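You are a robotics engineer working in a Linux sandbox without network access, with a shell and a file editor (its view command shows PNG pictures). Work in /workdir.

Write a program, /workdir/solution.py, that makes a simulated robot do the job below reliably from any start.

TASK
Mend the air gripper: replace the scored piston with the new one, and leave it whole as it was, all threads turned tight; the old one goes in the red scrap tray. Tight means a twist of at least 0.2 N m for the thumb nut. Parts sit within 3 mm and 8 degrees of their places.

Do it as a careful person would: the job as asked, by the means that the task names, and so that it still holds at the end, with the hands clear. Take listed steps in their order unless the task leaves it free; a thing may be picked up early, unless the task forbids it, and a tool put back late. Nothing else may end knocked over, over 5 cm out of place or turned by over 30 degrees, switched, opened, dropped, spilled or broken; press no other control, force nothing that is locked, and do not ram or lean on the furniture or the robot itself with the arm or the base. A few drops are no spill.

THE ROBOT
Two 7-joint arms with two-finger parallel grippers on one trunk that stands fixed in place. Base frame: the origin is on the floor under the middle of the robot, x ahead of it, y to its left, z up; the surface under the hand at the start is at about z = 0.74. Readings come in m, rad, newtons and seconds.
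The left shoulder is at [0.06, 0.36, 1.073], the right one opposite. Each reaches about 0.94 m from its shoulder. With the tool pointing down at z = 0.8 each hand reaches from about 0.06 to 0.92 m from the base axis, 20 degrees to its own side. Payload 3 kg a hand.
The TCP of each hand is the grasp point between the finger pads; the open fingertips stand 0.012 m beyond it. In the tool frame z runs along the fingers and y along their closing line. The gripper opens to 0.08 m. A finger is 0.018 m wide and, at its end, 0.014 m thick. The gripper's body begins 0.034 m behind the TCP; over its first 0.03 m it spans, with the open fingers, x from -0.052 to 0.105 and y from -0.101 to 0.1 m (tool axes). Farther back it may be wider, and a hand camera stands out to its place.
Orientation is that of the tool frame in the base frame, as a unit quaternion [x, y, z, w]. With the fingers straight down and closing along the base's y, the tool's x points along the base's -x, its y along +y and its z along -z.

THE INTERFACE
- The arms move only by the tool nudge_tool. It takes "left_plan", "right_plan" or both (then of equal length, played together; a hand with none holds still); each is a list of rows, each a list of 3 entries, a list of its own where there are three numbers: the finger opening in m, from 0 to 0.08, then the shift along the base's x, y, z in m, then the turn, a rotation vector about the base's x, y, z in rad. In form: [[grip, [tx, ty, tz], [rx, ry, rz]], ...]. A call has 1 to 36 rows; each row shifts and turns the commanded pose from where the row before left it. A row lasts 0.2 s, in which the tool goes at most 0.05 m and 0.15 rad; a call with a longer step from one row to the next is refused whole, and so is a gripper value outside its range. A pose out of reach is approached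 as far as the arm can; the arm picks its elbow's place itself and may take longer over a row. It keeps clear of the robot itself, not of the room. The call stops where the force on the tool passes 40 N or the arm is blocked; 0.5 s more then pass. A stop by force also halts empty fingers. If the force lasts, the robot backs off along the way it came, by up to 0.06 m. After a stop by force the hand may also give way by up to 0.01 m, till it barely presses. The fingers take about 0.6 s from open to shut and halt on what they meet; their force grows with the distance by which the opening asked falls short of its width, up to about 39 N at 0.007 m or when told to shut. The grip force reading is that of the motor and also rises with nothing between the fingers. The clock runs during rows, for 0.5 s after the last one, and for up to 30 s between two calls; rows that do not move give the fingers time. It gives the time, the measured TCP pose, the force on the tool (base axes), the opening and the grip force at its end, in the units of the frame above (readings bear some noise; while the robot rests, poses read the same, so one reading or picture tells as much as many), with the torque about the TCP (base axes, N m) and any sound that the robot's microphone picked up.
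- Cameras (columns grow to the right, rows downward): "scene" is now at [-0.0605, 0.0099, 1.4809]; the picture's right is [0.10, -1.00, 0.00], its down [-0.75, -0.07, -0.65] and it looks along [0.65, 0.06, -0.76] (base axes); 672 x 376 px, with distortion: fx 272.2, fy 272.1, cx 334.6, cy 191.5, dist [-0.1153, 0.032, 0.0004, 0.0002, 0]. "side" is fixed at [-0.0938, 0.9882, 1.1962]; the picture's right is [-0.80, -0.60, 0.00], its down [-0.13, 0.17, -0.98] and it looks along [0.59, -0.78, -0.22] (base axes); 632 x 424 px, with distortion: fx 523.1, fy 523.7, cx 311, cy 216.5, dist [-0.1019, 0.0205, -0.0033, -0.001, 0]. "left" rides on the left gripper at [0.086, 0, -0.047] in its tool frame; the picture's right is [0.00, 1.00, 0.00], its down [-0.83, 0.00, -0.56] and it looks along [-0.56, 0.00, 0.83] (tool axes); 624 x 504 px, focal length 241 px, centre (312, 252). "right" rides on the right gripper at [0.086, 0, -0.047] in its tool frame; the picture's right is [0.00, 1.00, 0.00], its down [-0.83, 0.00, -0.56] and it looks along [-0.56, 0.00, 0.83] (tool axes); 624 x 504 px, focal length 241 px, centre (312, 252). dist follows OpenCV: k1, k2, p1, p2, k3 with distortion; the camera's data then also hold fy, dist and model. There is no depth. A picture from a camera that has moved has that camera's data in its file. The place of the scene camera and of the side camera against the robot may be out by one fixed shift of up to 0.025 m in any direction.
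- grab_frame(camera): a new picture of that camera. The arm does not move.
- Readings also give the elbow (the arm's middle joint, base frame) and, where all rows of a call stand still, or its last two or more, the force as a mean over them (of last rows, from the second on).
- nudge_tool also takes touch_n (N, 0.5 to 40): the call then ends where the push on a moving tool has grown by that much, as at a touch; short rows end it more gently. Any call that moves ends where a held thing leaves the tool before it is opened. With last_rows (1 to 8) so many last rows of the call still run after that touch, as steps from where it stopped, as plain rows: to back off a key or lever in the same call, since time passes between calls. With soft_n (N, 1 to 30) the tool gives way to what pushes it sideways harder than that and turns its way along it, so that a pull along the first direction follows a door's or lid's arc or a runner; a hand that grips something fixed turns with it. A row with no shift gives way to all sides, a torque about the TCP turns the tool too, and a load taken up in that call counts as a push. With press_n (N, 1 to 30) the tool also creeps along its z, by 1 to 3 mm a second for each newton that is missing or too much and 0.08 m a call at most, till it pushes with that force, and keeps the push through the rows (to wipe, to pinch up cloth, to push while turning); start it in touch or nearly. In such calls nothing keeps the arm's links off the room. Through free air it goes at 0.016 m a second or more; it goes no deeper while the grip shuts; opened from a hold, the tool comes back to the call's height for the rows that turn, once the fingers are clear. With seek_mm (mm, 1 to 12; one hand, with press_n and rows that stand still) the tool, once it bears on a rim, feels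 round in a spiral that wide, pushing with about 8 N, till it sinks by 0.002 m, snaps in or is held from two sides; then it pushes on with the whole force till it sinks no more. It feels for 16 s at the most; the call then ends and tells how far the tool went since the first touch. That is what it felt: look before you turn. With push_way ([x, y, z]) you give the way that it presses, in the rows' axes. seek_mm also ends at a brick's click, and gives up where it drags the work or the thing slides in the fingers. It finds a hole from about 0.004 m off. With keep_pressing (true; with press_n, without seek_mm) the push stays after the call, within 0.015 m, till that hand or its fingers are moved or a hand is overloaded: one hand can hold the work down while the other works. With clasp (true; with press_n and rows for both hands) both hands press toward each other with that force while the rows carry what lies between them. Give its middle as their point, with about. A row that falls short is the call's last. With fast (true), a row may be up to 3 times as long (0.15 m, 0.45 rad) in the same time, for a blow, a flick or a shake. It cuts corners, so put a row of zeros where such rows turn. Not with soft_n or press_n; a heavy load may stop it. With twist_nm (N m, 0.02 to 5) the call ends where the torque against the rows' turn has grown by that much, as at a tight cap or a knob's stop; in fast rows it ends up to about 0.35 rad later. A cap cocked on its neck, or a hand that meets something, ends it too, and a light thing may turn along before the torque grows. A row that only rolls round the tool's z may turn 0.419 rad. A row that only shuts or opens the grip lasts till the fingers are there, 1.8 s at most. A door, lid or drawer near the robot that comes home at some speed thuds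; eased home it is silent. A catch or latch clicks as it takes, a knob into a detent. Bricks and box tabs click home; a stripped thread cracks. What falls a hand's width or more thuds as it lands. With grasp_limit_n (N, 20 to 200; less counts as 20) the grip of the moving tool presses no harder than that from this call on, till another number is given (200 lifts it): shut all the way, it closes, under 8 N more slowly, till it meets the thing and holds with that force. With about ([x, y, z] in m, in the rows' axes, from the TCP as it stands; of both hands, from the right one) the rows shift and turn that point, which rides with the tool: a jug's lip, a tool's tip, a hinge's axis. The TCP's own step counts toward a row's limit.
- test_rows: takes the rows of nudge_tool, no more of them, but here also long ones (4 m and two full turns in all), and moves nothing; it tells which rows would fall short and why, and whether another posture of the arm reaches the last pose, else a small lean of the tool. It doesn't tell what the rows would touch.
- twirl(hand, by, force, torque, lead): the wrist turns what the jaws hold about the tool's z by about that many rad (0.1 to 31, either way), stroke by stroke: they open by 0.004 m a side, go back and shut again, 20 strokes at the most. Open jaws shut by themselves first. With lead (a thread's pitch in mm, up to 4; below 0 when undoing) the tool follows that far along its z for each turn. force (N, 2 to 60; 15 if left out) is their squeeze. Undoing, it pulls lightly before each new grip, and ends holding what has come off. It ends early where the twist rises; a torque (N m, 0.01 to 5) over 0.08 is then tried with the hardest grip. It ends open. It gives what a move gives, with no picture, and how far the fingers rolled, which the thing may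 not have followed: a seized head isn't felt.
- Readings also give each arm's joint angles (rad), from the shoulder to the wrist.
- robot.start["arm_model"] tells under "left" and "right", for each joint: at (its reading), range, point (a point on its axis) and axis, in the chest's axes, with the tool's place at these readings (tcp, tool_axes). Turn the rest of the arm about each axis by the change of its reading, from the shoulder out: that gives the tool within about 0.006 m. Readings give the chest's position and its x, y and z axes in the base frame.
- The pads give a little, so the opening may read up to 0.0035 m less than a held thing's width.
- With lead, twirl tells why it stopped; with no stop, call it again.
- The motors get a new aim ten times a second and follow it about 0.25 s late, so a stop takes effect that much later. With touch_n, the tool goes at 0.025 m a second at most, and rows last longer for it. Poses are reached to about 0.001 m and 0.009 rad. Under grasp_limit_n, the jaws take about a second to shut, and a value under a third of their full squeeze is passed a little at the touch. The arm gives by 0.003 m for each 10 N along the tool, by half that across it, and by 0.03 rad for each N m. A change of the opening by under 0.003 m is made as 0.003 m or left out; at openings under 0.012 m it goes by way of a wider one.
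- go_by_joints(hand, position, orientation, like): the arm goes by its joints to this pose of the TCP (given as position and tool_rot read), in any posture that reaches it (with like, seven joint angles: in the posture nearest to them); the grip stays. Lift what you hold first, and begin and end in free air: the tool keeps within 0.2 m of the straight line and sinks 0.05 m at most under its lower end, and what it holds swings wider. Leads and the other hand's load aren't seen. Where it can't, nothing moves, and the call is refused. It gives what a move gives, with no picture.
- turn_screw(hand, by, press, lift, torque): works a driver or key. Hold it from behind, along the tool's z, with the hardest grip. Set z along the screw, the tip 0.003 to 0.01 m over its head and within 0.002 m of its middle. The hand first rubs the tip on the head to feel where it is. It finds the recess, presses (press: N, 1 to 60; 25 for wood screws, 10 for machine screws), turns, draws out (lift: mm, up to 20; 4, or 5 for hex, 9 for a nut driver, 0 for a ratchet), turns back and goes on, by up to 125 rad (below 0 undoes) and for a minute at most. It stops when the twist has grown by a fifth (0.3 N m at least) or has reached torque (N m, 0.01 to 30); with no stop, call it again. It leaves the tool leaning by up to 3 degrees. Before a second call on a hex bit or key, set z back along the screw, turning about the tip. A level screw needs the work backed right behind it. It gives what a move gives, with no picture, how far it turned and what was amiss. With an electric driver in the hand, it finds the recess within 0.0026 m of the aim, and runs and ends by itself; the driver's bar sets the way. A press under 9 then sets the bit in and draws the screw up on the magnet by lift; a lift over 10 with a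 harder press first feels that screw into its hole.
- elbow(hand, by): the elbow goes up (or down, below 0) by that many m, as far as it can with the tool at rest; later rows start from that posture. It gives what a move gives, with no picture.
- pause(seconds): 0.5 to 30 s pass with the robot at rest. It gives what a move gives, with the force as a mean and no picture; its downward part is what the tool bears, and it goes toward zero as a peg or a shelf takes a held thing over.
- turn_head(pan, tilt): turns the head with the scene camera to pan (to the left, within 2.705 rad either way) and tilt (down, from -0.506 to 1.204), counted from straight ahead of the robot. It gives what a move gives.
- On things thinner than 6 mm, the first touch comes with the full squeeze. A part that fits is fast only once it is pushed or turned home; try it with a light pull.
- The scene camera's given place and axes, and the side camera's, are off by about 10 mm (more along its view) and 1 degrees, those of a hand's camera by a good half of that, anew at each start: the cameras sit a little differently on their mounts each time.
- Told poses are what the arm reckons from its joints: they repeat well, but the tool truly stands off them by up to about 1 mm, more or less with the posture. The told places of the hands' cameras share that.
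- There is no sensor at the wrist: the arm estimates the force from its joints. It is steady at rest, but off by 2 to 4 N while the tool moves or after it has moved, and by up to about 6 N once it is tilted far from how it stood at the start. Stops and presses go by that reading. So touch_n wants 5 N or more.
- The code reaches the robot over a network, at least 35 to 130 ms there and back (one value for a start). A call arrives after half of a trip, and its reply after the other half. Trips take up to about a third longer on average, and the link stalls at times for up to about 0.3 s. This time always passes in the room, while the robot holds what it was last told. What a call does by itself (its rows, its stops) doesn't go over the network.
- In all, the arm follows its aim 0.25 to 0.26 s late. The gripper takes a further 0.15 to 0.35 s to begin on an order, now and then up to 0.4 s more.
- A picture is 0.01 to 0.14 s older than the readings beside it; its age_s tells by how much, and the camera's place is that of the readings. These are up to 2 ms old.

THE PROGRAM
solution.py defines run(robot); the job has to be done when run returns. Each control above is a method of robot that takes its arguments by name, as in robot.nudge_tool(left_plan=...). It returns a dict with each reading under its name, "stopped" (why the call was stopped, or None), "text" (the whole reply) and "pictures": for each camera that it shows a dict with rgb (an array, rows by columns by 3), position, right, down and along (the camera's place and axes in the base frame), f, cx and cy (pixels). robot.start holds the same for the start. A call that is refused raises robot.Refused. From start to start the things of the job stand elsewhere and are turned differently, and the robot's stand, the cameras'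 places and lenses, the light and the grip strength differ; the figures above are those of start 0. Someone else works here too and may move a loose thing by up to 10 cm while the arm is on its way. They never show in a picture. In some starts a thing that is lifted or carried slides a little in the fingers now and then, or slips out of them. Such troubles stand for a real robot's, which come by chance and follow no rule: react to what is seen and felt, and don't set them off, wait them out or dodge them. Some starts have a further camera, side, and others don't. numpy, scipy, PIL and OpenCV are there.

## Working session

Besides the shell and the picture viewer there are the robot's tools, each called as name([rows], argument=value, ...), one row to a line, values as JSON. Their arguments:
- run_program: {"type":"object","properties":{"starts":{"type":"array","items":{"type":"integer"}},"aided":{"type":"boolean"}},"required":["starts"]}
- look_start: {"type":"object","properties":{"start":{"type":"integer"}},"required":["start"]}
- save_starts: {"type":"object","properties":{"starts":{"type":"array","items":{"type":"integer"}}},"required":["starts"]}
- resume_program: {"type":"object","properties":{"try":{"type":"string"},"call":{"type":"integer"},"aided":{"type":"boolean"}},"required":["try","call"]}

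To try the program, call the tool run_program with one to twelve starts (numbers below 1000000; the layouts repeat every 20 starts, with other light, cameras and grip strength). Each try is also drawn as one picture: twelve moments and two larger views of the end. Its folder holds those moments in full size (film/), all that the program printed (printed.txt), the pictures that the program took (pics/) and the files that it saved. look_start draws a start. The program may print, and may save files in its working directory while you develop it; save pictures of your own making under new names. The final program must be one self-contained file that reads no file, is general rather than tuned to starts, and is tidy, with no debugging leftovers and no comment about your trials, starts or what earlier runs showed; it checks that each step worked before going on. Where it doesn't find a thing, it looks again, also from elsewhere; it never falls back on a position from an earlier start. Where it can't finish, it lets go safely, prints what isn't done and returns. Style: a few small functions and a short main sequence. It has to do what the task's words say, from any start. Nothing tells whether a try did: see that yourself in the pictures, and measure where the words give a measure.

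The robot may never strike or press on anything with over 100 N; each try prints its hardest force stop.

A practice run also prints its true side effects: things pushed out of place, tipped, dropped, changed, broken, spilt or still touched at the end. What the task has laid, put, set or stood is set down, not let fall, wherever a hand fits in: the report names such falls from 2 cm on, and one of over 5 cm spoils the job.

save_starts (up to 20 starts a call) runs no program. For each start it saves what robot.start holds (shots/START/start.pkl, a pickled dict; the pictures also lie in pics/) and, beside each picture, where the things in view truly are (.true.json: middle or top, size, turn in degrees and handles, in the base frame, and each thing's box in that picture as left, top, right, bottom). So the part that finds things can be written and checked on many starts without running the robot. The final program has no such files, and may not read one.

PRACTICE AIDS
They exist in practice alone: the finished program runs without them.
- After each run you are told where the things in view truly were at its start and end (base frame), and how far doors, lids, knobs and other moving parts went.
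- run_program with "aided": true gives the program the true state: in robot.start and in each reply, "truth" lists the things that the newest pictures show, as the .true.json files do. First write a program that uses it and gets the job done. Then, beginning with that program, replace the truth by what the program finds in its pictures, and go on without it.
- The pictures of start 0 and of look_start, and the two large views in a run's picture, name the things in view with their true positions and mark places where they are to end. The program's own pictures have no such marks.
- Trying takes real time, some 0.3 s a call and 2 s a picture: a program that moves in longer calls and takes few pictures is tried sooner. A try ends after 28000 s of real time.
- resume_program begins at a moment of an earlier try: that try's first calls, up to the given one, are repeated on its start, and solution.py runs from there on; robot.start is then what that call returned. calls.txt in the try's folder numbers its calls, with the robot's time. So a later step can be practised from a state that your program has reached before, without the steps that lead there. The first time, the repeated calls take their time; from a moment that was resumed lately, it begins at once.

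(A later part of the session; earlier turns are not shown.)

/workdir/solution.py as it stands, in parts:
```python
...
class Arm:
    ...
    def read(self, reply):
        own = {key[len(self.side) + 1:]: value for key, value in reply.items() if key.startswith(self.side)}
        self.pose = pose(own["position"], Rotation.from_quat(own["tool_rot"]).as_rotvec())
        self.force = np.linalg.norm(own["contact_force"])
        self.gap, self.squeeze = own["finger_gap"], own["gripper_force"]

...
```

```bash
cd /workdir; cat src/f_bench.py src/g_handle.py
```

```text
# ---------------------------------------------------------------- the bench and what stands on it

NOWHERE = pose((0, 0, -1))
CELL = 0.0025
GRID = np.dstack(np.meshgrid(np.arange(0.1, 1.1, CELL), np.arange(-0.7, 0.75, CELL)))
SURVEY = Hand(0.45, 0.15, 1.12, 0, 15), Hand(0.62, 0.22, 1.1, lean=20), Hand(0.5, -0.1, 1.1, lean=10)
FOUND, SURE = 0.42, 0.55  # how well a model has to match, as the best of many guesses and as the only one


def cells(points):
    return ((points[..., :2] - GRID[0, 0]) / CELL).round().clip(0, np.subtract(GRID.shape[1::-1], 1)).astype(np.int32)


def widened(plan, margin):
    return cv2.dilate(plan, cv2.getStructuringElement(cv2.MORPH_ELLIPSE, (2 * round(margin / CELL) + 1,) * 2))


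def depth(region):
    return cv2.distanceTransform(np.uint8(region), cv2.DIST_L2, 5) * CELL


def rise(terrain, points):
    """How far the points have to go up to clear the terrain."""
    column, row = cells(points).T
    return (terrain[row, column] - points[:, 2]).max()


def tilt(place):
    return np.arccos(place[2, 2].clip(-1, 1)) / DEG


class Part:
    """A thing whose pose is kept against its base, which is the room (None), another part or an arm.

    The seat is its place on the body, grip and width tell where the fingers take it (all in mm), turns is its
    symmetry about z, and falls are the turns in degrees by which it can come to lie.
    """

    def __init__(self, name, shape, seat=(0, 0, 0), grip=(0, 0, 0), width=0, turns=2, falls=(), heading=0):
        self.name, self.shape, self.turns, self.width = name, shape, turns, width * MM
        self.seat, self.grip = pose(np.multiply(seat, MM), (0, 0, heading * DEG)), np.multiply(grip, MM)
        self.rests = [pose(turn=np.multiply(fall, DEG)) for fall in ((0, 0, 0), *falls)]
        self.colours, self.height = shape.colours, shape.size.min() / 3  # what to search for, and how high up
        self.base, self.offset, self.reversible = None, NOWHERE, False

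    @property
    def pose(self):
        return self.base.pose @ self.offset if self.base else self.offset

    def set(self, place, base=None):
        self.base, self.offset = base, inv(base.pose) @ place if base else place

    def aligned(self, place, other):
        """The same place, turned as near to the other as the symmetry allows."""
        between, step = inv(place) @ other, 2 * np.pi / self.turns
        angle = np.arctan2(between[1, 0] - between[0, 1], between[0, 0] + between[1, 1])
        return place @ pose(turn=(0, 0, round(angle / step) * step))

    def apart(self, place, other):
        return np.linalg.norm(apply(self.aligned(place, other) - other, self.shape.bulk), axis=1).mean()

    def settled(self, place):
        """The plainest of the poses that look alike: upright if it nearly is, and on the table if it is that low."""
        if self.reversible and tilt(place) > 90:
            place = place @ pose(2 * self.shape.middle, (0, np.pi, 0))
        if tilt(place) < 4:
            (x, y, z), heading = place[:3, 3], np.arctan2(place[1, 0], place[0, 0])
            place = pose((x, y, z if z > TABLE + 0.002 else TABLE), (0, 0, heading))
        return self.aligned(place, pose())


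class Bench:
    """Knows where the parts and the bare table are, moves the hands over them, and finds what is missing."""

    def __init__(self, robot, kit):
        self.arms, self.parts, self.body = [Arm(robot, "left"), Arm(robot, "right")], kit.parts, kit.body
        self.bare = np.zeros(GRID.shape[:2], bool)

    def carried_by(self, base):
        return [part for part in self.parts if part.base is base]

    def seat(self, part):
        return self.body.pose @ part.seat

    def things(self, *without):
        return [(part.shape, part.pose) for part in self.parts
                if part not in without and part.base not in without and part.pose[2, 3] > 0]

    def known(self, *without):
        """The height map of the parts at rest."""
        heights = np.full(self.bare.shape, TABLE, np.float32)
        held = [part for arm in self.arms for part in self.carried_by(arm)]
        pieces = [apply(place, piece) for shape, place in self.things(*held, *without) for piece in shape.pieces]
        for corners in sorted(pieces, key=lambda corners: corners[:, 2].max()):
            cv2.fillConvexPoly(heights, cv2.convexHull(cells(corners)), corners[:, 2].max())
        return heights

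    def unknown(self):
        """A height map with a heap wherever the table was never seen, and a ramp for the leaflet behind the work."""
        self.bare |= self.known() > TABLE + MM
        unseen, (x, y) = depth(~self.bare), GRID.transpose(2, 0, 1)
        behind = (unseen > 0.07) & (x > 0.5) & (np.abs(y) < 0.35)
        front = (x[behind][::20] - 0.07 + 0.3 * np.abs(y[behind][::20] - y[:, :1])).min(1, keepdims=True, initial=1)
        return TABLE + np.minimum(1.55 * np.maximum(unseen - 0.005, x - front), 0.3)

    def terrain(self, *without):
        return np.maximum(self.known(*without), self.unknown())

    def bulk(self, arm, *gaps):
        """Points throughout the hand and its load, in the tool's frame."""
        own = [apply(place, shape.bulk) for gap in gaps for shape, place in fingers(pose((0, 0, 0.003)), gap)]
        load = [apply(part.offset, part.shape.bulk) for part in self.carried_by(arm)]
        return np.vstack([HOUSING.bulk + (0, 0, 0.003), *own, *load])

    def reaches(self, arm, hand):
        """Tell whether the arm gets to the pose. The other arm goes out of its way first."""
        if not arm.spans(hand):
            return False
        for other in self.arms:
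            if other is not arm and not np.allclose(other.hand[:2], other.rest[:2]):
                self.travel(other, other.rest)
        return arm.reaches(hand)

    def travel(self, arm, goal):
        """Go up, over everything and down to the goal, or as near as is clear. A load is carried low and slowly."""
        loaded = bool(self.carried_by(arm))
        margin, step = (0.01, 0.025) if loaded else (0.02, 0.04)
        terrain, bulk = widened(self.terrain(), 0.01) + margin, self.bulk(arm, arm.gap, goal.grip)
        path = [arm.hand] + arm.hand.steps_to(goal, step)
        floor = np.array([hand.z + rise(terrain, apply(hand.pose, bulk)) for hand in path])
        lowest = [TABLE if loaded else max(hand.z, TABLE + 0.12) for hand in path]
        floor[1:-1] = np.max([floor[:-2], floor[1:-1], floor[2:], lowest[1:-1]], axis=0)
        floor[0], floor[-1] = max(floor[0], arm.hand.z), max(floor[-1], goal.z)
        heights = np.minimum(np.maximum.accumulate(floor), np.maximum.accumulate(floor[::-1])[::-1])
        path = [hand.but(z=z) for hand, z in zip(path, heights)]
        if arm.move(path[0], step=0.008, touch_n=20) or arm.move(*path[1:]) if loaded else arm.move(*path):
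            raise Trouble(f"the {arm.side} hand was stopped on its way, or has lost its load")

    def look(self, arm):
        view = arm.look()
        table = smooth(view.mask("table"), 2) * (1 - view.covered(view.things + self.things()))
        table = cv2.morphologyEx(table, cv2.MORPH_OPEN, np.ones((9, 9)))
        self.bare |= sample(table, view.project(np.insert(GRID, 2, TABLE, axis=2))) > 0.6
        return view

    def look_from(self, hand):
        for arm in self.arms:
            if self.reaches(arm, hand):
                self.travel(arm, hand)
                return [self.look(arm)]
        return []

    def survey(self, shift=(0, 0)):
        return [view for hand in SURVEY for view in self.look_from(hand.but(x=hand.x + shift[0], y=hand.y + shift[1]))]

    def standing_out(self, part, views):
        """A plan of how much each place stands out in the part's colours, as a patch of about its size."""
        others, radius = self.things(part), part.shape.size.mean() / 3
        surface, hits, sights = np.dstack([GRID, self.known(part) + part.height]), 0, 0.2
        for view in views:
            pixels, alike = view.project(surface), view.covered(others + view.things, part.colours)
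            hit = view.mask(*part.colours) * (1 - alike)
            strange = sample(np.maximum(view.mask("table"), view.covered(others)), pixels) < 0.5
            small = depth(depth(strange) < 3 * radius) > 4.5 * radius if radius < 0.03 else 1
            hits += small * sample(hit, pixels)
            sights += small * sample(np.maximum(hit, 1 - view.covered(others + view.things)), pixels)
        in_reach = (np.linalg.norm(np.abs(GRID) - SHOULDER, axis=2) < FAR) & (GRID[..., 0] > 0.2)
        return (smooth(hits / sights, radius / CELL) - smooth(hits / sights, 3 * radius / CELL)) * in_reach

    def peak(self, part, plan):
        return np.dstack([GRID, self.known(part)]).reshape(-1, 3)[plan.argmax()]

    def fit_at_rest(self, views, part, guess, spread=(4, 4, 1, 0.3, 0.3, 5), blurs=FINE):
        items = [(part.shape, guess)] + [(rider.shape, guess @ rider.offset) for rider in self.carried_by(part)]
        return fit(views, items, self.things(part), pose(apply(guess, part.shape.middle)), spread, blurs)

    def weighed(self, part, found):
        """The fit, with less of a match where the part would float, or lie inside something other than its seat."""
        points, shape = apply(found.place, part.shape.bulk), part.shape
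        seated = (np.abs(apply(inv(self.seat(part)), points) - shape.middle) < shape.size / 2 + 0.003).all(1)
        inside = [other.contains(apply(inv(place), points)) & ~seated for other, place in self.things(part)]
        sunk = np.any(inside + [points[:, 2] < TABLE - 0.002], axis=0).mean()
        afloat = np.clip(-rise(self.known(part), points) / 0.01 - 0.3, 0, 1)
        buried = part.width and rise(self.unknown(), points) > shape.size.max()
        return found._replace(match=found.match - 0.5 * sunk - 0.2 * afloat - 0.2 * buried)

    def fit_anyhow(self, views, part, spot, guesses):
        """Fit the part near the spot in each way that it can stand or lie, and failing that in any way at all."""
        x, y, z = self.peak(part, self.standing_out(part, views) - 3 * np.linalg.norm(GRID - spot[:2], axis=2))
        usual = [pose(turn=(0, 0, heading * DEG)) @ rest for rest, heading in box(part.rests, range(0, 360, 30))
                 if heading * part.turns < 360 or 45 < tilt(rest) < 135]
        odd = [pose(turn=turn) for turn in Rotation.random(100, RANDOM).as_rotvec()]
        off, fits = max(12, part.shape.size.max() / MM / 7), []
        for turns, spread in ((usual, (off, off, 2, 4, 4, 10)), (odd, (off, off, 8, 15, 15, 15))):
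            for turned in turns:
                middle, lowest = apply(turned, part.shape.middle), apply(turned, part.shape.bulk)[:, 2].min()
                guesses += (pose((x - middle[0], y - middle[1], z - lowest)) @ turned,)
            rough = best_first(self.fit_at_rest(views, part, guess, spread, (8, 5, 5, 3)) for guess in guesses)
            fits += [self.weighed(part, self.fit_at_rest(views, part, found.place, (4, 4, 2, 4, 4, 4), blurs))
                     for found in rough[:6] for blurs in (FINE, FINE[2:])]
            best, guesses = best_first(fits)[0], ()
            if best.match > SURE:
                break
        return best._replace(place=self.fit_at_rest(views, part, part.settled(best.place), blurs=FINE[2:]).place)

    def examine(self, part, spot, *expected):
        """Look at a spot from two sides. Gives the best fit of the part there."""
        above = Hand(*spot).but(up=0.07 + part.shape.size.max() / 3)
        sides = (view for yaw in (0, WORK_YAW, -45, -135, 45) for view in self.look_from(above.but(yaw=yaw)))
        views = list(itertools.islice(sides, 2))
        if np.linalg.norm(self.seat(part)[:2, 3] - spot[:2]) < 0.06:
            expected += (self.seat(part),)
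        fits = [(self.weighed(part, self.fit_at_rest(views, part, guess)), guess) for guess in expected]
        unmoved = [found for found, guess in fits if part.apart(found.place, guess) < 0.004]
        found = best_first(unmoved or [Fit(NOWHERE)])[0]
        if views and found.match < SURE:
            return better(found, self.fit_anyhow(views, part, spot, expected))
        return found

    def sightings(self, part, views):
        """Examine the place where the part was left, and then the whole bench, from other places each time."""
        if part.pose is not NOWHERE:
            yield self.examine(part, apply(part.pose, part.shape.middle), part.pose)
        for shift in ((0, 0), (-0.08, 0.1), (0.05, -0.1)):
            plan, views = self.standing_out(part, views or self.survey(shift)), None
            for _ in range(3):
                spot = self.peak(part, plan) + (0, 0, part.height)
                yield self.examine(part, spot)
                plan[np.linalg.norm(GRID - spot[:2], axis=2) < 0.05] = -1

    def find(self, part, views=None):
        """A weak match in a new place counts only if a few more looks show nothing better."""
        for count, best in enumerate(itertools.accumulate(self.sightings(part, views), better)):
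            if best.match > (SURE if count < 3 and part.apart(best.place, part.pose) > 0.004 else FOUND):
                return part.set(part.settled(best.place))
        raise Trouble(f"the {part.name} cannot be found")

    def locate(self, part):
        """See where the part is now. If it has moved far, look again there."""
        before = part.pose
        self.find(part)
        if np.linalg.norm(apply(part.pose - before, part.shape.middle)[:2]) > 0.03:
            self.find(part)


# ---------------------------------------------------------------- handling

LEANS, LEAN_LIMITS = (0, 12, -12, 25, -25, 38, 50), (-40, 50)
OPEN = 0.02                         # by how much the fingers open wider than a part
SWING, LEAD = 48, PITCH * 96 / 360  # a stroke on a nut runs from -SWING to SWING, and moves it by LEAD
LOOSE = pose((0, 0, 0.008))         # a nut on the tip of its stud, from its seat


class Fitter(Bench):
    """Takes parts and puts them where they belong."""

    def __init__(self, robot, kit):
        super().__init__(robot, kit)
        self.nuts, self.studs = kit.nuts, {nut: [] for nut in kit.nuts}
        self.tight, self.failed = set(), []

    def hand_for(self, part, place, held):
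        """The pose of the hand that has the part at the place, given how it sits in the fingers."""
        usual = self.body.pose @ Hand(0, 0, 0).pose @ held
        hand = Hand.at(part.aligned(place, usual) @ inv(held), part.width + OPEN)
        return Hand(*(hand[:3] + (place - hand.pose @ held)[:3, 3]), *hand[3:])

    def grasps(self, part, place, terrain):
        """The poses in which the open hand has room to take the part at the place."""
        opening, lying, point = min(part.width + OPEN, 0.08), 25 < tilt(place) < 155, apply(place, part.grip)
        first, bulk = np.arctan2(*place[1::-1, 2 if lying else 1]) / DEG, self.bulk(self.arms[0], opening)
        for turn, lean in box(range(0, 360, 180 if lying or part.turns < 3 else 15), LEANS):
< truncated lines 275-303 >
... beside))) + length
            for yaw, lean in box((0, -90, -180), LEANS):
                own = apply(Hand(0, 0, 0, yaw, lean).pose, self.bulk(self.arms[0], 0))
                starts = middle - np.outer(np.arange(0, 0.125, 0.005), way) - (0, 0, own[:, 2].min() + 0.002)
                start = next((start for start in starts if rise(terrain, own + start) < MM), middle)
                moving = np.vstack([own + start, points])
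                if start is not middle and all(rise(fixed, moving + way * s) < MM for s in np.linspace(0, length, 15)):
                    yield gain - abs(lean) / 50, *(Hand(*start + way * s, yaw, lean, 0.002) for s in (0, length))

    def feasible(self, arm, hand):
        """Tell whether the arm gets to the pose, and nothing like it has just failed."""
        alike = (np.allclose(hand[:5], old[:5], atol=(0.01, 0.01, 0.01, 8, 5)) for old in self.failed)
        return not any(alike) and self.reaches(arm, hand)

    def approach(self, arm, hand):
        self.failed.append(hand)
        self.travel(arm, hand)
        arm.move(hand, step=0.01, touch_n=10)
        if arm.pose[2, 3] > hand.z + 0.003:
            raise Trouble(f"the {arm.side} hand has met something on its way down")

    def push_clear(self, part, *movable):
        """Push the part into the open, if need be past the movable parts. Tell whether there was room for that."""
        for (_, start, end), arm in box(sorted(self.pushes(part, *movable), reverse=True), self.arms):
            if arm.spans(end) and self.feasible(arm, start):
                self.approach(arm, start)
                arm.move(end, step=0.005, touch_n=15)
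                part.set(pose(arm.pose[:3, 3] - start[:3]) @ part.pose)
                arm.move(arm.hand.steps_to(start, 0.01)[0])
                return True
        return False

    def arms_for(self, goal):
        """Both arms, first the one that is to work at the goal."""
        return sorted(self.arms, key=lambda arm: not arm.spans(Hand(*goal[:3, 3])))

    def pick(self, part, goal):
        """Take the part, if possible so that it can go straight to its goal. Gives the arm, if one has room."""
        def cost(hand):
            end = self.hand_for(part, goal, inv(hand.pose) @ part.pose)
            leaning = abs(end.lean) + 3 * abs(end.lean - np.clip(end.lean, *LEAN_LIMITS))
            return leaning + abs(end.yaw - WORK_YAW) / 10 + abs(hand.yaw - WORK_YAW) / 20 + hand.z / MM

        for hand, arm in box(sorted(self.grasps(part, part.pose, self.terrain()), key=cost), self.arms_for(goal)):
            if self.feasible(arm, hand):
                self.approach(arm, hand)
                if part in self.nuts and self.on_stud(part):
                    self.unscrew(arm, part)
                else:
                    self.close_on(arm, part)
                if tilt(part.pose) < 8:  # a grasp on a fallen part has worked only once the part stands again
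                    self.failed.clear()
                return arm
        return None

    def seen_in_hand(self, arm, part, moves):
        """Look at the part in the fingers. Gives its pose, which is unchanged unless one of the moves fits better."""
        def tried(move, spread):
            return fit([view], [(part.shape, arm.pose @ move @ part.offset)], self.things(part), arm.pose, spread)

        view = self.look(arm)
        if not arm.holds():
            raise Trouble(f"the {part.name} has slipped out")
        still = tried(pose(), (0.4, 0.3, 0.4, 0, 0.5, 0))
        best = best_first([still] + [tried(move, (3, 0.3, 4, 0, 5, 0)) for move in moves],
                          lambda found: 0.6 * view.filled(part.shape, found.place) + 0.07 * (found is still))[0]
        return part.pose if best is still else best.place

    def has_slid(self, arm, part):
        """Tell whether the part has slid or swung in the fingers, and allow for that."""
        place = self.seen_in_hand(arm, part, [pose(turn=(0, swing * DEG, 0)) for swing in range(-40, 41, 10)])
        slid = part.apart(place, part.pose) > 0.002
        if slid:
            part.set(place, arm)
        return slid

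    def carry(self, arm, part, aim):
        """Carry the part to over the hand's pose that aim() gives, aiming anew after a slide. Gives that pose."""
        for _ in range(3):
            hand = aim()
            if not hand:
                break
            self.travel(arm, hand.but(grip=0))
            if not self.has_slid(arm, part):
                return hand
        return None

    def lower(self, arm, part, hand, within):
        """Go down gently till it touches, and tell whether that was within so much of the hand's height."""
        arm.move(hand.but(up=-within, grip=0), step=0.0016, touch_n=6)
        if not arm.holds():
            raise Trouble(f"the {part.name} has slipped out")
        return arm.pose[2, 3] < hand.z + within

    def insert(self, arm, part, hand):
        """Lower the part into its seat, feeling for the way where it catches. Tell whether it is down."""
        for _ in range(2):
            if self.lower(arm, part, hand, 0.003):
                return True
            arm.seek()
            hand = hand.but(x=arm.hand.x, y=arm.hand.y)
        return self.lower(arm, part, hand, 0.006)

    def release(self, arm, part):
        part.set(part.settled(part.pose))
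        arm.move(arm.hand.but(grip=min(arm.gap + OPEN, 0.08)))

    def put(self, arm, part, base, goal):
        """Put the part in its place, if it sits in the fingers so that it can. Tell whether it is in."""
        def aim():
            hand = self.hand_for(part, goal @ LOOSE if part in self.nuts else goal, part.offset)
            return abs(hand.lean) < (9 if base is self.body else 20) and self.reaches(arm, hand) and hand

        hand = (base is not self.body or arm is self.arms[0]) and self.carry(arm, part, aim)
        if hand and base is not self.body:
            return self.lower(arm, part, hand, 0.01)
        return hand and self.insert(arm, part, hand) and (part not in self.nuts or self.screw_on(arm, part))

    def free_spot(self, arm, part, goal):
        """The pose of the hand that stands the part on the open table, a span from its goal, as upright as it can."""
        upright, bulk = self.hand_for(part, goal, part.offset), self.bulk(arm, min(arm.gap + OPEN, 0.08))
        for lean in np.linspace(np.clip(upright.lean, *LEAN_LIMITS), 0, 20):
            hand = Hand(0, 0, 0, np.clip(upright.yaw, -135 if arm.sign > 0 else -90, 0), lean, 0)
            points = apply(hand.pose, bulk)
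            if points[:, 2].argmin() >= len(bulk) - len(part.shape.bulk):
                break
        height, terrain = TABLE - points[:, 2].min(), widened(self.terrain(), 0.05)
        spots = GRID[::4, ::4][GRID[::4, ::4, 0] < self.body.pose[0, 3]]
        distances = np.linalg.norm(spots + (hand.pose @ part.offset - goal)[:2, 3], axis=1)
        for x, y in spots[np.argsort(distances + (distances < 0.2))]:
            hand = hand.but(x=x, y=y, z=height)
            handy = self.arms_for(goal)[0].spans(Hand(x, y, height), 0.06)
            if handy and rise(terrain, points + hand[:3]) < MM and self.reaches(arm, hand):
                return hand
        raise Trouble(f"there is no room to put the {part.name} down")

    def set_down(self, arm, part, goal):
        hand = self.carry(arm, part, lambda: self.free_spot(arm, part, goal))
        if not hand or not self.lower(arm, part, hand, 0.01):
            raise Trouble(f"the {part.name} could not be set down as planned")

    def shift(self, part, base, goal):
        """Move the part to its goal or, failing that, onto the open table. Tell whether it could be grasped."""
        arm = self.pick(part, goal)
        if arm:
            if not (base and self.put(arm, part, base, goal)):
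                self.set_down(arm, part, goal)
            self.release(arm, part)
        return bool(arm)

    def neighbours(self, part):
        """The loose parts that are near enough to this one to hinder the hand, the nearest first."""
        def gap(other):
            return distance.cdist(*(apply(each.pose, each.shape.bulk)[:, :2] for each in (part, other))).min()

        loose = [other for other in self.parts if other.width and (not other.base or other.name == part.name)]
        near = [other for other in loose if other is not part and gap(other) < 0.03 + 1.2 * other.shape.size[2]]
        return sorted(near, key=gap)

    def move_away(self, other, part):
        goal = self.seat(other)
        goal[:2, 3] = part.pose[:2, 3]
        moved = self.shift(other, None, goal)
        if moved:
            self.locate(other)
        return moved

    def make_room(self, part):
        """Push the part clear, or else move a neighbour away, or else push it clear in spite of its neighbours."""
        near = self.neighbours(part)
        if not (self.push_clear(part) or any(self.move_away(other, part) for other in near)
                or self.push_clear(part, *near)):
            self.failed.clear()
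            raise Trouble(f"there is no room to grasp or push the {part.name}")

    def withdraw(self):
        """Set down whatever is still held, and take both hands to their rest."""
        for arm in self.arms:
            for part in self.carried_by(arm):
                if arm.holds():
                    arm.move(arm.hand.but(up=-0.15), step=0.002, touch_n=6)
                self.release(arm, part)
            if arm.hand.grip == 0:
                arm.move(arm.hand.but(grip=0.04))
            with contextlib.suppress(Trouble):
                self.travel(arm, arm.hand.but(z=arm.rest.z))
                self.travel(arm, arm.rest.but(grip=arm.hand.grip))
            if arm.hand.z > 0.95:
                arm.unwind()

    def arrived(self, part, base):
        if base is None:
            return tilt(part.pose) < 8 and part.pose[2, 3] < TABLE + 0.005
        if base is self.body:
            loose = part in self.nuts and part not in self.tight
            return part.apart(part.pose, self.seat(part)) < 0.0025 and not loose
        return (np.abs(apply(inv(base.pose) @ part.pose, part.shape.middle)) < base.shape.size / (2, 2, 0.9)).all()

    def take_stock(self, part, beneath):
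        """A part that has gone astray may have upset its neighbours and the parts beneath its seat: see to them."""
        for other in self.neighbours(part):
            with contextlib.suppress(Trouble):
                self.locate(other)
        if beneath:
            self.bring(part)
            for other in beneath:
                self.bring(other, self.body)

    def bring(self, part, base=None, beneath=()):
        """Get a part into its seat on the body, into the tray or, with no base, onto the table."""
        for attempt in range(14):
            try:
                goal = self.seat(part)
                if base not in (None, self.body):
                    self.locate(base)
                    goal = base.pose @ pose((0, 0, 0.004))
                self.locate(part)
                if self.arrived(part, base):
                    return part.set(part.pose, base)
                if attempt:
                    self.take_stock(part, beneath)
                if not self.shift(part, base, goal):
                    self.make_room(part)
            except Trouble as trouble:
                print(f"Trying again: {trouble}.")
                self.withdraw()
        raise Stuck(f"the {part.name} is not in its place")

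    # ------------------------------------------------------------ the thumb nuts

    def on_stud(self, nut):
        x, y, z = (inv(self.seat(nut)) @ nut.pose)[:3, 3]
        return np.hypot(x, y) < 0.005 and z > -0.005

    def regrip(self, arm, nut, way):
        """Take the nut at the start of a stroke. The way is 1 to undo it and -1 to do it up."""
        yaw = Hand.at(self.body.pose @ Hand(0, 0, 0).pose, 0).yaw - way * SWING
        start = Hand(*apply(nut.pose, nut.grip), yaw, grip=nut.width + 0.01)
        nut.set(nut.pose)
        opened = arm.hand.but(grip=start.grip)
        arm.move(opened, start.but(yaw=opened.yaw), start, start.but(grip=0), turn=24)
        if not arm.holds():
            raise Trouble(f"the fingers closed without the {nut.name}")
        nut.set(pose((*arm.pose[:2, 3], nut.pose[2, 3])), arm)

    def comes_off(self, arm):
        height = arm.hand.z
        arm.move(arm.hand.but(up=0.005))
        return arm.pose[2, 3] > height + 0.0033

    def unscrew(self, arm, nut):
        """Turn the nut till a light pull takes it off. The fingers centre on it, which shows where its stud is."""
        self.tight.discard(nut)
        loose = (self.seat(nut) @ LOOSE)[2, 3]
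        for _ in range(45):
            self.regrip(arm, nut, 1)
            height, gripped = nut.pose[2, 3], arm.pose[:2, 3]
            arm.move(arm.hand.but(yaw=arm.hand.yaw + 2 * SWING), turn=24)
            self.studs[nut] += [gripped, arm.pose[:2, 3]]
            if self.comes_off(arm):
                return
            nut.set(pose((*np.mean(self.studs[nut][-8:], axis=0), min(height + LEAD, loose))))
        raise Trouble(f"the {nut.name} does not come off")

    def catches(self, arm, pressed):
        """Turn the nut back and then forth on the tip of its stud, and tell whether the thread has caught."""
        arm.move(pressed, step=0.002)
        arm.move(pressed.but(yaw=pressed.yaw + SWING), pressed.but(yaw=pressed.yaw - SWING), turn=24)
        return not self.comes_off(arm)

    def screw_on(self, arm, nut):
        """Start the nut on its thread, run it down and turn it tight. Tell whether it could be started."""
        pressed = arm.hand.but(up=-MM, lean=0)
        if not any(self.catches(arm, pressed) for _ in range(3)):
            return False
        for height in np.arange(LOOSE[2, 3] - LEAD, 5.5 * LEAD, -LEAD):
            nut.set(self.seat(nut) @ pose((0, 0, height)))
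            self.regrip(arm, nut, -1)
            arm.move(arm.hand.but(yaw=arm.hand.yaw - 2 * SWING, up=-LEAD), turn=24, twist_nm=0.4)
        self.tighten(arm, nut)
        return True

    def tighten(self, arm, nut):
        """Twirl the nut home and give it a last slow turn. It is tight if it then stands up to the torque again."""
        def stands():
            self.regrip(arm, nut, -1)
            return arm.twirl()

        for _ in range(25):
            nut.set(self.seat(nut))
            if stands():
                self.regrip(arm, nut, -1)
                arm.move(arm.hand.but(yaw=arm.hand.yaw - 30), turn=3)
                if stands():
                    return self.tight.add(nut)
        raise Trouble(f"the {nut.name} does not get tight")

    def true_up(self):
        """Correct the body's pose by where the fingers have felt its studs."""
        felt = [np.median(self.studs[nut], axis=0) for nut in self.nuts]
        x, y = felt[0] - felt[1]
        self.body.set(pose((*np.mean(felt, axis=0), TABLE), (0, 0, np.arctan2(-x, y))))
```

```bash
cd /workdir; cat src/h_main.py; cat harness.py; cat mock2.py; cat build.py
```

```text
# ---------------------------------------------------------------- the job

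class Kit:
    """The parts of the job, as they stand at first."""

    def __init__(self):
        self.body, self.tray = Part("air gripper", BODY), Part("scrap tray", TRAY)
        self.body.colours, self.body.height = GUIDE.colours, 0.07
        self.old, self.new = (Part(name, Shape(colours, *PISTON), (0, 0, 24), (0, 0, 45), 13.2, 360,
                                   [(107, 0, 0), (85, 0, 0), (65, 0, 0)])
                              for name, colours in (("scored piston", "tan black"), ("new piston", "steel green")))
        self.guide = Part("guide plate", GUIDE, (0, 0, 56), (0, 0, 15.5), 54)
        self.wedge = Part("wedge", WEDGE, (0, 0, 71.2), (0, 0, 18.3), 24, 2, [(0, 90, 0), (119, 0, 0), (180, 0, 0)])
        self.jaws = [Part("jaw", Shape("black tan", *JAW), (0, y, 68), (0, -6, 52), 23.8, 1,
                          [(0, 90, 0), (0, -90, 0), (92, 0, 0), (-113, 0, 0)], heading)
                     for y, heading in ((30.5, 0), (-30.5, 180))]
        self.cover = Part("cover plate", COVER, (0, 0, 90), (0, 66, 13.3), 53.6)
        self.cover.reversible = True
        self.nuts = [Part("thumb nut", NUT, (0, y, 98), (0, 0, 19.5), 24.5, 360, [(90, 0, 0), (180, 0, 0)])
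                     for y in (70, -70)]
        self.parts = [self.body, self.tray, self.new, self.old, self.guide, self.wedge, *self.jaws, self.cover,
                      *self.nuts]
        for part in self.parts[3:]:
            part.base, part.offset = self.body, part.seat


def take_apart(fitter, kit):
    for nut in kit.nuts:
        fitter.bring(nut)
    fitter.true_up()
    for part in (kit.cover, *kit.jaws, kit.wedge, kit.guide):
        fitter.bring(part)


def build_up(fitter, kit):
    for part in (kit.new, kit.guide, kit.wedge, kit.jaws[1]):
        fitter.bring(part, kit.body)
    fitter.bring(kit.jaws[0], kit.body, beneath=kit.jaws[1:])
    fitter.bring(kit.cover, kit.body, beneath=kit.jaws)
    fitter.bring(kit.nuts[1], kit.body)
    fitter.bring(kit.nuts[0], kit.body, beneath=kit.nuts[1:])


def run(robot):
    kit = Kit()
    fitter = Fitter(robot, kit)
    try:
        views = fitter.survey()
        for part in (kit.body, kit.tray, kit.new):
            fitter.find(part, views)
        take_apart(fitter, kit)
        fitter.bring(kit.old, kit.tray)
        build_up(fitter, kit)
    except (Trouble, Stuck, robot.Refused) as trouble:
        print(f"The air gripper is not mended: {trouble}.")
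    finally:
        fitter.withdraw()


# ================= development harness
import builtins, pickle, time, traceback, functools
def log(*a):
    with open("log.txt", "a") as f: builtins.print(*a, file=f)
def print(*a):
    log("PRINT", *a); builtins.print(*a)
fv = lambda v, n=1: '[' + ' '.join(f'{x:.{n}f}' for x in v) + ']'
DEV = dict(truth=[], n=0, calls=0, time=0, fitter=None, depth=0)
TN = {'thumb nut': ('thumb nut', .021), 'cover plate': ('cover plate', .008), 'guide plate': ('guide plate', .034), 'jaw': ('gripper jaw', .078),
      'new piston': ('new piston', .06), 'scored piston': ('scored piston', .06), 'wedge': ('brass wedge', .017), 'scrap tray': ('red scrap tray', .035), 'air gripper': ('cover plate', .188)}
def err(part, place=None):
    place = part.pose if place is None else place
    name, h = TN[part.name]; c = apply(place, (0, 0, h / 2))
    L = [t for t in DEV['truth'] if t['name'] == name]
    s = f"{part.name} at {fv(c*1000,0)} h{np.degrees(np.arctan2(place[1,0],place[0,0])):.0f} t{tilt(place):.0f}"
    if not L: return s
    t = min(L, key=lambda t: np.linalg.norm(t['centre'] - c))
    return s + f" ERR {fv((c - t['centre'])*1000)} true y{t['yaw']} t{t['tilt']}"
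class Spy:
    def __init__(s, robot): s.r = robot; s.start = robot.start; s.Refused = robot.Refused
    def __getattr__(s, k):
        def call(**kw):
            rep = k == 'nudge_tool' and DEV.get('drop') and inject(s.r, kw) or getattr(s.r, k)(**kw); DEV['calls'] += 1
            if rep.get('truth'): DEV['truth'] = rep['truth']
            DEV['time'] = rep.get('time', DEV['time']); DEV['last'] = rep
            if k == 'test_rows' and 'every row' not in rep['text']: log('   test_rows:', rep['text'][:200].replace('\n', ' '))
            return rep
        return call
DROP = 0
def inject(robot, kw):
    if DEV['drop'] == 'across' and 'touch_n' in kw: return None
    DEV['drop'] = None; key = [k for k in kw if k.endswith('_plan')][0]; rows = kw[key]; gap = DEV['fitter'].arms[key[0] == 'r'].gap
    k = int(DEV['rng'].integers(len(rows)))
    rows = rows[:k] + [[min(gap + 0.008, 0.08), t, w] for g, t, w in rows[k:k + 3]]
    log(f"INJECT at row {k} of {len(kw[key])} {'lift' if 'touch_n' in kw else 'across'}")
    robot.nudge_tool(**dict(kw, **{key: rows})); DEV['calls'] += 2
    robot.nudge_tool(**{key: [[rows[-1][0], [0, 0, 0], [0, 0, 0]]] * 2})
    return dict(robot.nudge_tool(**{key: [[0, [0, 0, 0], [0, 0, 0]]]}), stopped='injected')
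def arm_drop(s, arm, goal):
    if s.carried_by(arm) and DEV['rng'].random() < DROP: DEV['drop'] = 'lift' if DEV['rng'].random() < 0.2 else 'across'
def wrap(cls, name, after=None, before=None):
    f = getattr(cls, name)
    @functools.wraps(f)
    def g(*a, **k):
        try: before and before(*a, **k)
        except Exception as e: log('HOOK', name, repr(e))
        r = f(*a, **k)
        try: after and after(r, *a, **k)
        except Exception as e: log('HOOK', name, repr(e))
        return r
    setattr(cls, name, g)
def moved(r, arm, *hands, **k):
    l = DEV['last']; h = hands[-1]
    heard = [x for x in l['text'].split('\n') if x.startswith('heard')]
    log(f"    . c{DEV['calls']} t={DEV['time']} {arm.side[0]} p={fv(arm.pose[:3,3]*1000)} e={fv((arm.pose[:3,3]-h[:3])*1000)} y{h.yaw:.0f} l{h.lean:.0f} F={fv(l[arm.side+'_contact_force'],0)} gap={arm.gap*1000:.1f} sq={arm.squeeze:.0f} {heard or ''}", ('STOP ' + str(l['stopped'])[:70]) if r else '')
def looked(v, arm):
    DEV['n'] += 1; f = DEV['fitter']
    pickle.dump(dict(rgb=v.rgb, f=v.focal, cx=v.centre[0], cy=v.centre[1], camera=v.camera, tool=arm.pose, gap=arm.gap, truth=DEV['truth'], poses=[p.pose for p in f.parts], call=DEV['calls']), open(f"{DEV['n']:03d}.pkl", 'wb'))
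    log(f"   pic {DEV['n']} c{DEV['calls']}")
wrap(Bench, 'travel', lambda *a: DEV.update(drop=None), arm_drop)
wrap(Arm, 'move', moved); wrap(Arm, 'look', looked)
wrap(Fitter, '__init__', lambda r, s, *a: DEV.update(fitter=s))
wrap(Bench, 'fit_at_rest', lambda r, s, views, part, guess, *a, **k: a or k or log(f"  fit {r.match:.2f} moved {part.apart(r.place, guess)*1000:.1f} {err(part, r.place)}"))
wrap(Bench, 'examine', lambda r, s, part, *a: log(f"  examined -> {r.match:.2f} {err(part, r.place)}"), lambda s, part, spot, *a: log(f"  examine {part.name} {fv(spot*1000,0)}"))
wrap(Bench, 'find', lambda r, s, part, *a: log(f" found {err(part)}"))
wrap(Bench, 'survey', None, lambda s, *a: log(" SURVEY"))
wrap(Fitter, 'seen_in_hand', lambda r, s, arm, part, m: len(m) > 9 and log(f"  CLOSED {DEV['fits'][-22]:.2f} vs {max(DEV['fits'][-21:][:9] + DEV['fits'][-9:]):.2f} by {part.apart(r, part.pose)*1000:.1f} {err(part)}"))
wrap(Bench, 'fit_anyhow', lambda r, s, views, part, *a: log(f"  anyhow {r.match:.2f} {err(part, r.place)}"))
wrap(Fitter, 'bring', None, lambda s, part, base=None, beneath=(): log(f"BRING {part.name} -> {base and base.name} t={DEV['time']} c{DEV['calls']} wall={time.time()-DEV['t0']:.0f}"))
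wrap(Fitter, 'has_slid', lambda r, s, arm, part: log(f"  hold {'SLID' if r else 'ok'} {DEV['fits'][-10]:.2f} vs {max(DEV['fits'][-9:]):.2f} by {part.apart(part.pose, arm.pose @ DEV['off'])*1000:.1f} {err(part)}"), lambda s, arm, part: DEV.update(off=part.offset))
wrap(Arm, 'seek', lambda r, arm: log(f"  SEEK to {fv(arm.pose[:3,3]*1000)} {str(DEV['last']['stopped'])[:110]}"))
DEV['fits'] = []
_fit = fit
def fit(*a, **k):
    r = _fit(*a, **k); DEV['fits'].append(r.match + (0.6 * a[0][0].filled(a[1][0][0], r.place) if a[4][3] == 0 else 0)); return r
wrap(Fitter, 'lower', lambda r, s, arm, part, hand, w: log(f"  lowered {'ok' if r else 'BLOCKED'} short {(arm.pose[2,3]-hand.z)*1000:.1f}"))
wrap(Arm, 'twirl', lambda r, arm: log(f"  twirl {r} rolled {DEV['last'].get('fingers rolled')} yaw {arm.hand.yaw:.0f} t={DEV['time']} {str(DEV['last']['stopped'])[:60]}"))
wrap(Fitter, 'push_clear', lambda r, s, part, *m: log(f"  PUSHED {r} {len(m)} {err(part)}"))
wrap(Fitter, 'make_room', None, lambda s, part: log(f"  MAKE_ROOM {part.name}: {[o.name for o in s.neighbours(part)]}"))
wrap(Fitter, 'take_stock', None, lambda s, part, b: log(f"  STOCK {part.name}: {[o.name for o in s.neighbours(part)]}"))
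wrap(Arm, 'unwind', lambda r, arm: log(f"  UNWOUND {arm.side} {fv(arm.pose[:3,3]*1000)} {fv(DEV['last'][arm.side+'_joint angles'],2)} t={DEV['time']} {DEV['last']['stopped']}"), lambda arm: log(f"  unwind from {fv(DEV['last'].get(arm.side+'_joint angles',[]),2)} t={DEV['time']}"))
wrap(Fitter, 'true_up', lambda r, s: log(f"TRUE_UP {fv(s.body.pose[:3,3]*1000)} {turn_of(s.body.pose)[2]/DEG:.2f} n={[len(v)//2 for v in s.studs.values()]}"), lambda s: log(f"before {fv(s.body.pose[:3,3]*1000)} {turn_of(s.body.pose)[2]/DEG:.2f}"))
_run = run
def run(robot):
    DEV['t0'] = time.time(); DEV['rng'] = np.random.default_rng(int(robot.start['pictures']['left']['rgb'].sum()))
    try: _run(Spy(robot))
    except Exception as e: log(traceback.format_exc()); print("CRASH", repr(e))
    log('END', DEV['time'], 'calls', DEV['calls'], 'wall', round(time.time() - DEV['t0']), 'cpu', round(time.process_time()))
import os,pickle,sys,numpy as np
sys.path.insert(0,'/workdir'); os.makedirs('/tmp/mk',exist_ok=True); os.chdir('/tmp/mk'); os.system('rm -f /tmp/mk/*')
import solution as S
from scipy.spatial.transform import Rotation as Ro
class Robot:
    Refused=RuntimeError
    def __init__(s):
        s.start=pickle.load(open('/workdir/shots/15/start.pkl','rb')); s.r=dict(s.start); s.r['stopped']=None; s.r['text']=''; s.n=0; s.tw=0
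    def nudge_tool(s,**k):
        s.r=dict(s.r); s.r['stopped']=None
        for side in ('left','right'):
            rows=k.get(side+'_plan',[]); assert len(rows)<=36
            for g,t,w in rows:
                assert 0<=g<=0.08 and np.linalg.norm(t)<=0.05 and (np.linalg.norm(w)<=0.15 or np.linalg.norm(w)<=0.4191 and np.hypot(*w[:2])<0.02),(g,t,w)
                s.r[side+'_position']=np.add(s.r[side+'_position'],t); s.r[side+'_tool_rot']=(Ro.from_rotvec(w)*Ro.from_quat(s.r[side+'_tool_rot'])).as_quat()
                s.r[side+'_finger_gap']=g or (s.r[side+'_finger_gap']-0.02 if s.r[side+'_gripper_force']==0 else s.r[side+'_finger_gap']); s.r[side+'_gripper_force']=0 if g else 40; s.r[side+'_moment']=[0,0,0.4]
        if k.get('touch_n')==6 and len(k.get('left_plan') or k.get('right_plan'))<35: s.r['stopped']='touch'; s.r['left_position']=s.r['left_position']+[0,0,0.003]
        if 'twist_nm' in k: s.r['stopped']='twist'
        s.r['time']+=1; return s.r
    def twirl(s,**k): return dict(s.r,stopped='rose to the torque asked for')
    def go_by_joints(s,**k): return s.r
    def pause(s,**k): return s.r
    def grab_frame(s,camera): return dict(s.r,pictures=s.start['pictures'])
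    def test_rows(s,**k): return dict(text='every row is in reach')
S._fit=lambda views,items,*a,**k:S.Fit(items[0][1],0.9,100)
P={'air gripper':(0.57,0.05,0.74),'scrap tray':(0.56,-0.29,0.74),'new piston':(0.42,0.057,0.74)}
oa=S.Bench.fit_anyhow
def anyhow(s,views,part,spot,g):
    oa(s,views,part,spot,g); return S.Fit(S.pose(P[part.name]),0.9,100)
S.Bench.fit_anyhow=anyhow
def look(s,arm): s.bare=(S.GRID[...,0]<0.75)&(S.GRID[...,0]>0.15); return arm.look()
S.Bench.look=look
S.View.filled=lambda *a:0.9
S.Fitter.comes_off=lambda s,arm: not getattr(s,'up',0)
ob=S.build_up
def bu(f,k): f.up=1; ob(f,k)
S.build_up=bu
S.run(Robot())
import sys,glob
src=''.join(open(f).read() for f in sorted(glob.glob('/workdir/src/*.py')))
open('/workdir/prog.py','w').write(src)
open('/workdir/solution.py','w').write(src+''.join(open('/workdir/'+f).read() for f in sys.argv[1:]))
print(len(src.split('\n')),'lines; longest',max(map(len,src.split('\n'))))
```

```bash
cd /workdir; sed -n 22,62p src/g_handle.py; python3 build.py harness.py; timeout 400 python3 mock2.py; tail -5 /tmp/mk/log.txt; grep -c HOOK /tmp/mk/log.txt
```

```text
        hand = Hand.at(part.aligned(place, usual) @ inv(held), part.width + OPEN)
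        return Hand(*(hand[:3] + (place - hand.pose @ held)[:3, 3]), *hand[3:])

    def grasps(self, part, place, terrain):
        """The poses in which the open hand has room to take the part at the place."""
        opening, lying, point = min(part.width + OPEN, 0.08), 25 < tilt(place) < 155, apply(place, part.grip)
        first, bulk = np.arctan2(*place[1::-1, 2 if lying else 1]) / DEG, self.bulk(self.arms[0], opening)
        for turn, lean in box(range(0, 360, 180 if lying or part.turns < 3 else 15), LEANS):
            hand = Hand(*point, wrapped(first + turn), lean, opening)
            hand = hand.but(up=max(0, rise(terrain, apply(hand.pose, bulk))))
            if hand.z < max(point[2], apply(place, part.shape.middle)[2]) + 0.008:
                yield hand

    def close_on(self, arm, part):
        hand, loose = arm.hand, not part.base
        x, y, z = apply(inv(hand.pose) @ part.pose, part.shape.bulk).T
        between = y[(np.abs(x) < 0.009) & (z < 0.01)]
        arm.move(hand.but(grip=0))
        if not arm.holds() or abs(between.max(initial=0) - between.min(initial=0) - arm.gap) > 0.01:
            raise Trouble(f"the fingers have not closed on the {part.name}")
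        # The fingers centre the part between them, but along them it stays where it was.
        missed = (inv(arm.pose) @ hand.pose)[:3, 3] * (1, 0, 1)
        part.base, part.offset = arm, pose(missed) @ inv(hand.pose) @ part.pose
        if loose and part.shape.size[1] > 0.1:  # a long part feels the same wherever it is held
            shifts = [pose(part.offset[:3, 1] * length) for length in np.arange(-0.1, 0.11, 0.01)]
            if part.apart(self.seen_in_hand(arm, part, shifts), part.pose) > 0.008:
                self.failed.clear()
                raise Trouble(f"the {part.name} has been moved")

    def pushes(self, part, *movable):
        """The pushes with shut fingers that have room: how many grasps each makes possible, its start and its end."""
        terrain, beside, fixed = widened(self.terrain(), CELL), self.terrain(part), self.terrain(part, *movable)
        points, middle = apply(part.pose, part.shape.bulk), apply(part.pose, part.shape.middle)
        points[:, 2] += max(rise(fixed, points), 0) + 0.003
        for angle, length in box(np.radians(range(0, 360, 30)), (0.04, 0.08, 0.12)):
            way = np.array([np.cos(angle), np.sin(angle), 0])
            gain = sum(map(self.arms[0].spans, self.grasps(part, pose(way * length) @ part.pose, beside))) + length
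            for yaw, lean in box((0, -90, -180), LEANS):
                own = apply(Hand(0, 0, 0, yaw, lean).pose, self.bulk(self.arms[0], 0))
                starts = middle - np.outer(np.arange(0, 0.125, 0.005), way) - (0, 0, own[:, 2].min() + 0.002)
                start = next((start for start in starts if rise(terrain, own + start) < MM), middle)
1047 lines; longest 119
    . c595 t=287.0 r p=[350.0 -600.0 1100.0] e=[0.0 0.0 0.0] y0 l0 F=[0 0 0] gap=80.0 sq=0  
    . c596 t=288.0 r p=[350.0 -600.0 1100.0] e=[0.0 0.0 0.0] y0 l0 F=[0 0 0] gap=80.0 sq=0  
  unwind from [0.20 -0.06 0.09 2.00 0.01 1.20 0.29] t=288.0
  UNWOUND right [350.0 -600.0 1100.0] [0.20 -0.06 0.09 2.00 0.01 1.20 0.29] t=288.0 None
END 288.0 calls 597 wall 7 cpu 9
0
```

```bash
cd /workdir; grep -c 'CRASH\|not mended\|Traceback' /tmp/mk/log.txt; grep 'BRING\|PRINT' /tmp/mk/log.txt; python3 build.py; cp -r src src_026; python3 -c "import ast;ast.parse(open('solution.py').read())"; python3 -m pyflakes solution.py 2>&1 | head; tail -5 solution.py
```

```text
0
BRING thumb nut -> None t=12.0 c39 wall=1
BRING thumb nut -> None t=24.0 c67 wall=1
BRING cover plate -> None t=36.0 c95 wall=2
BRING jaw -> None t=47.0 c124 wall=2
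BRING jaw -> None t=58.0 c151 wall=2
BRING wedge -> None t=69.0 c178 wall=3
BRING guide plate -> None t=80.0 c205 wall=4
BRING scored piston -> scrap tray t=91.0 c234 wall=4
BRING new piston -> air gripper t=109.0 c280 wall=5
BRING guide plate -> air gripper t=121.0 c308 wall=5
BRING wedge -> air gripper t=133.0 c338 wall=6
BRING jaw -> air gripper t=144.0 c365 wall=6
BRING jaw -> air gripper t=155.0 c392 wall=6
BRING cover plate -> air gripper t=166.0 c419 wall=6
BRING thumb nut -> air gripper t=178.0 c449 wall=7
BRING thumb nut -> air gripper t=231.0 c520 wall=7
1047 lines; longest 119
python3.13: No module named pyflakes
        build_up(fitter, kit)
    except (Trouble, Stuck, robot.Refused) as trouble:
        print(f"The air gripper is not mended: {trouble}.")
    finally:
        fitter.withdraw()
```

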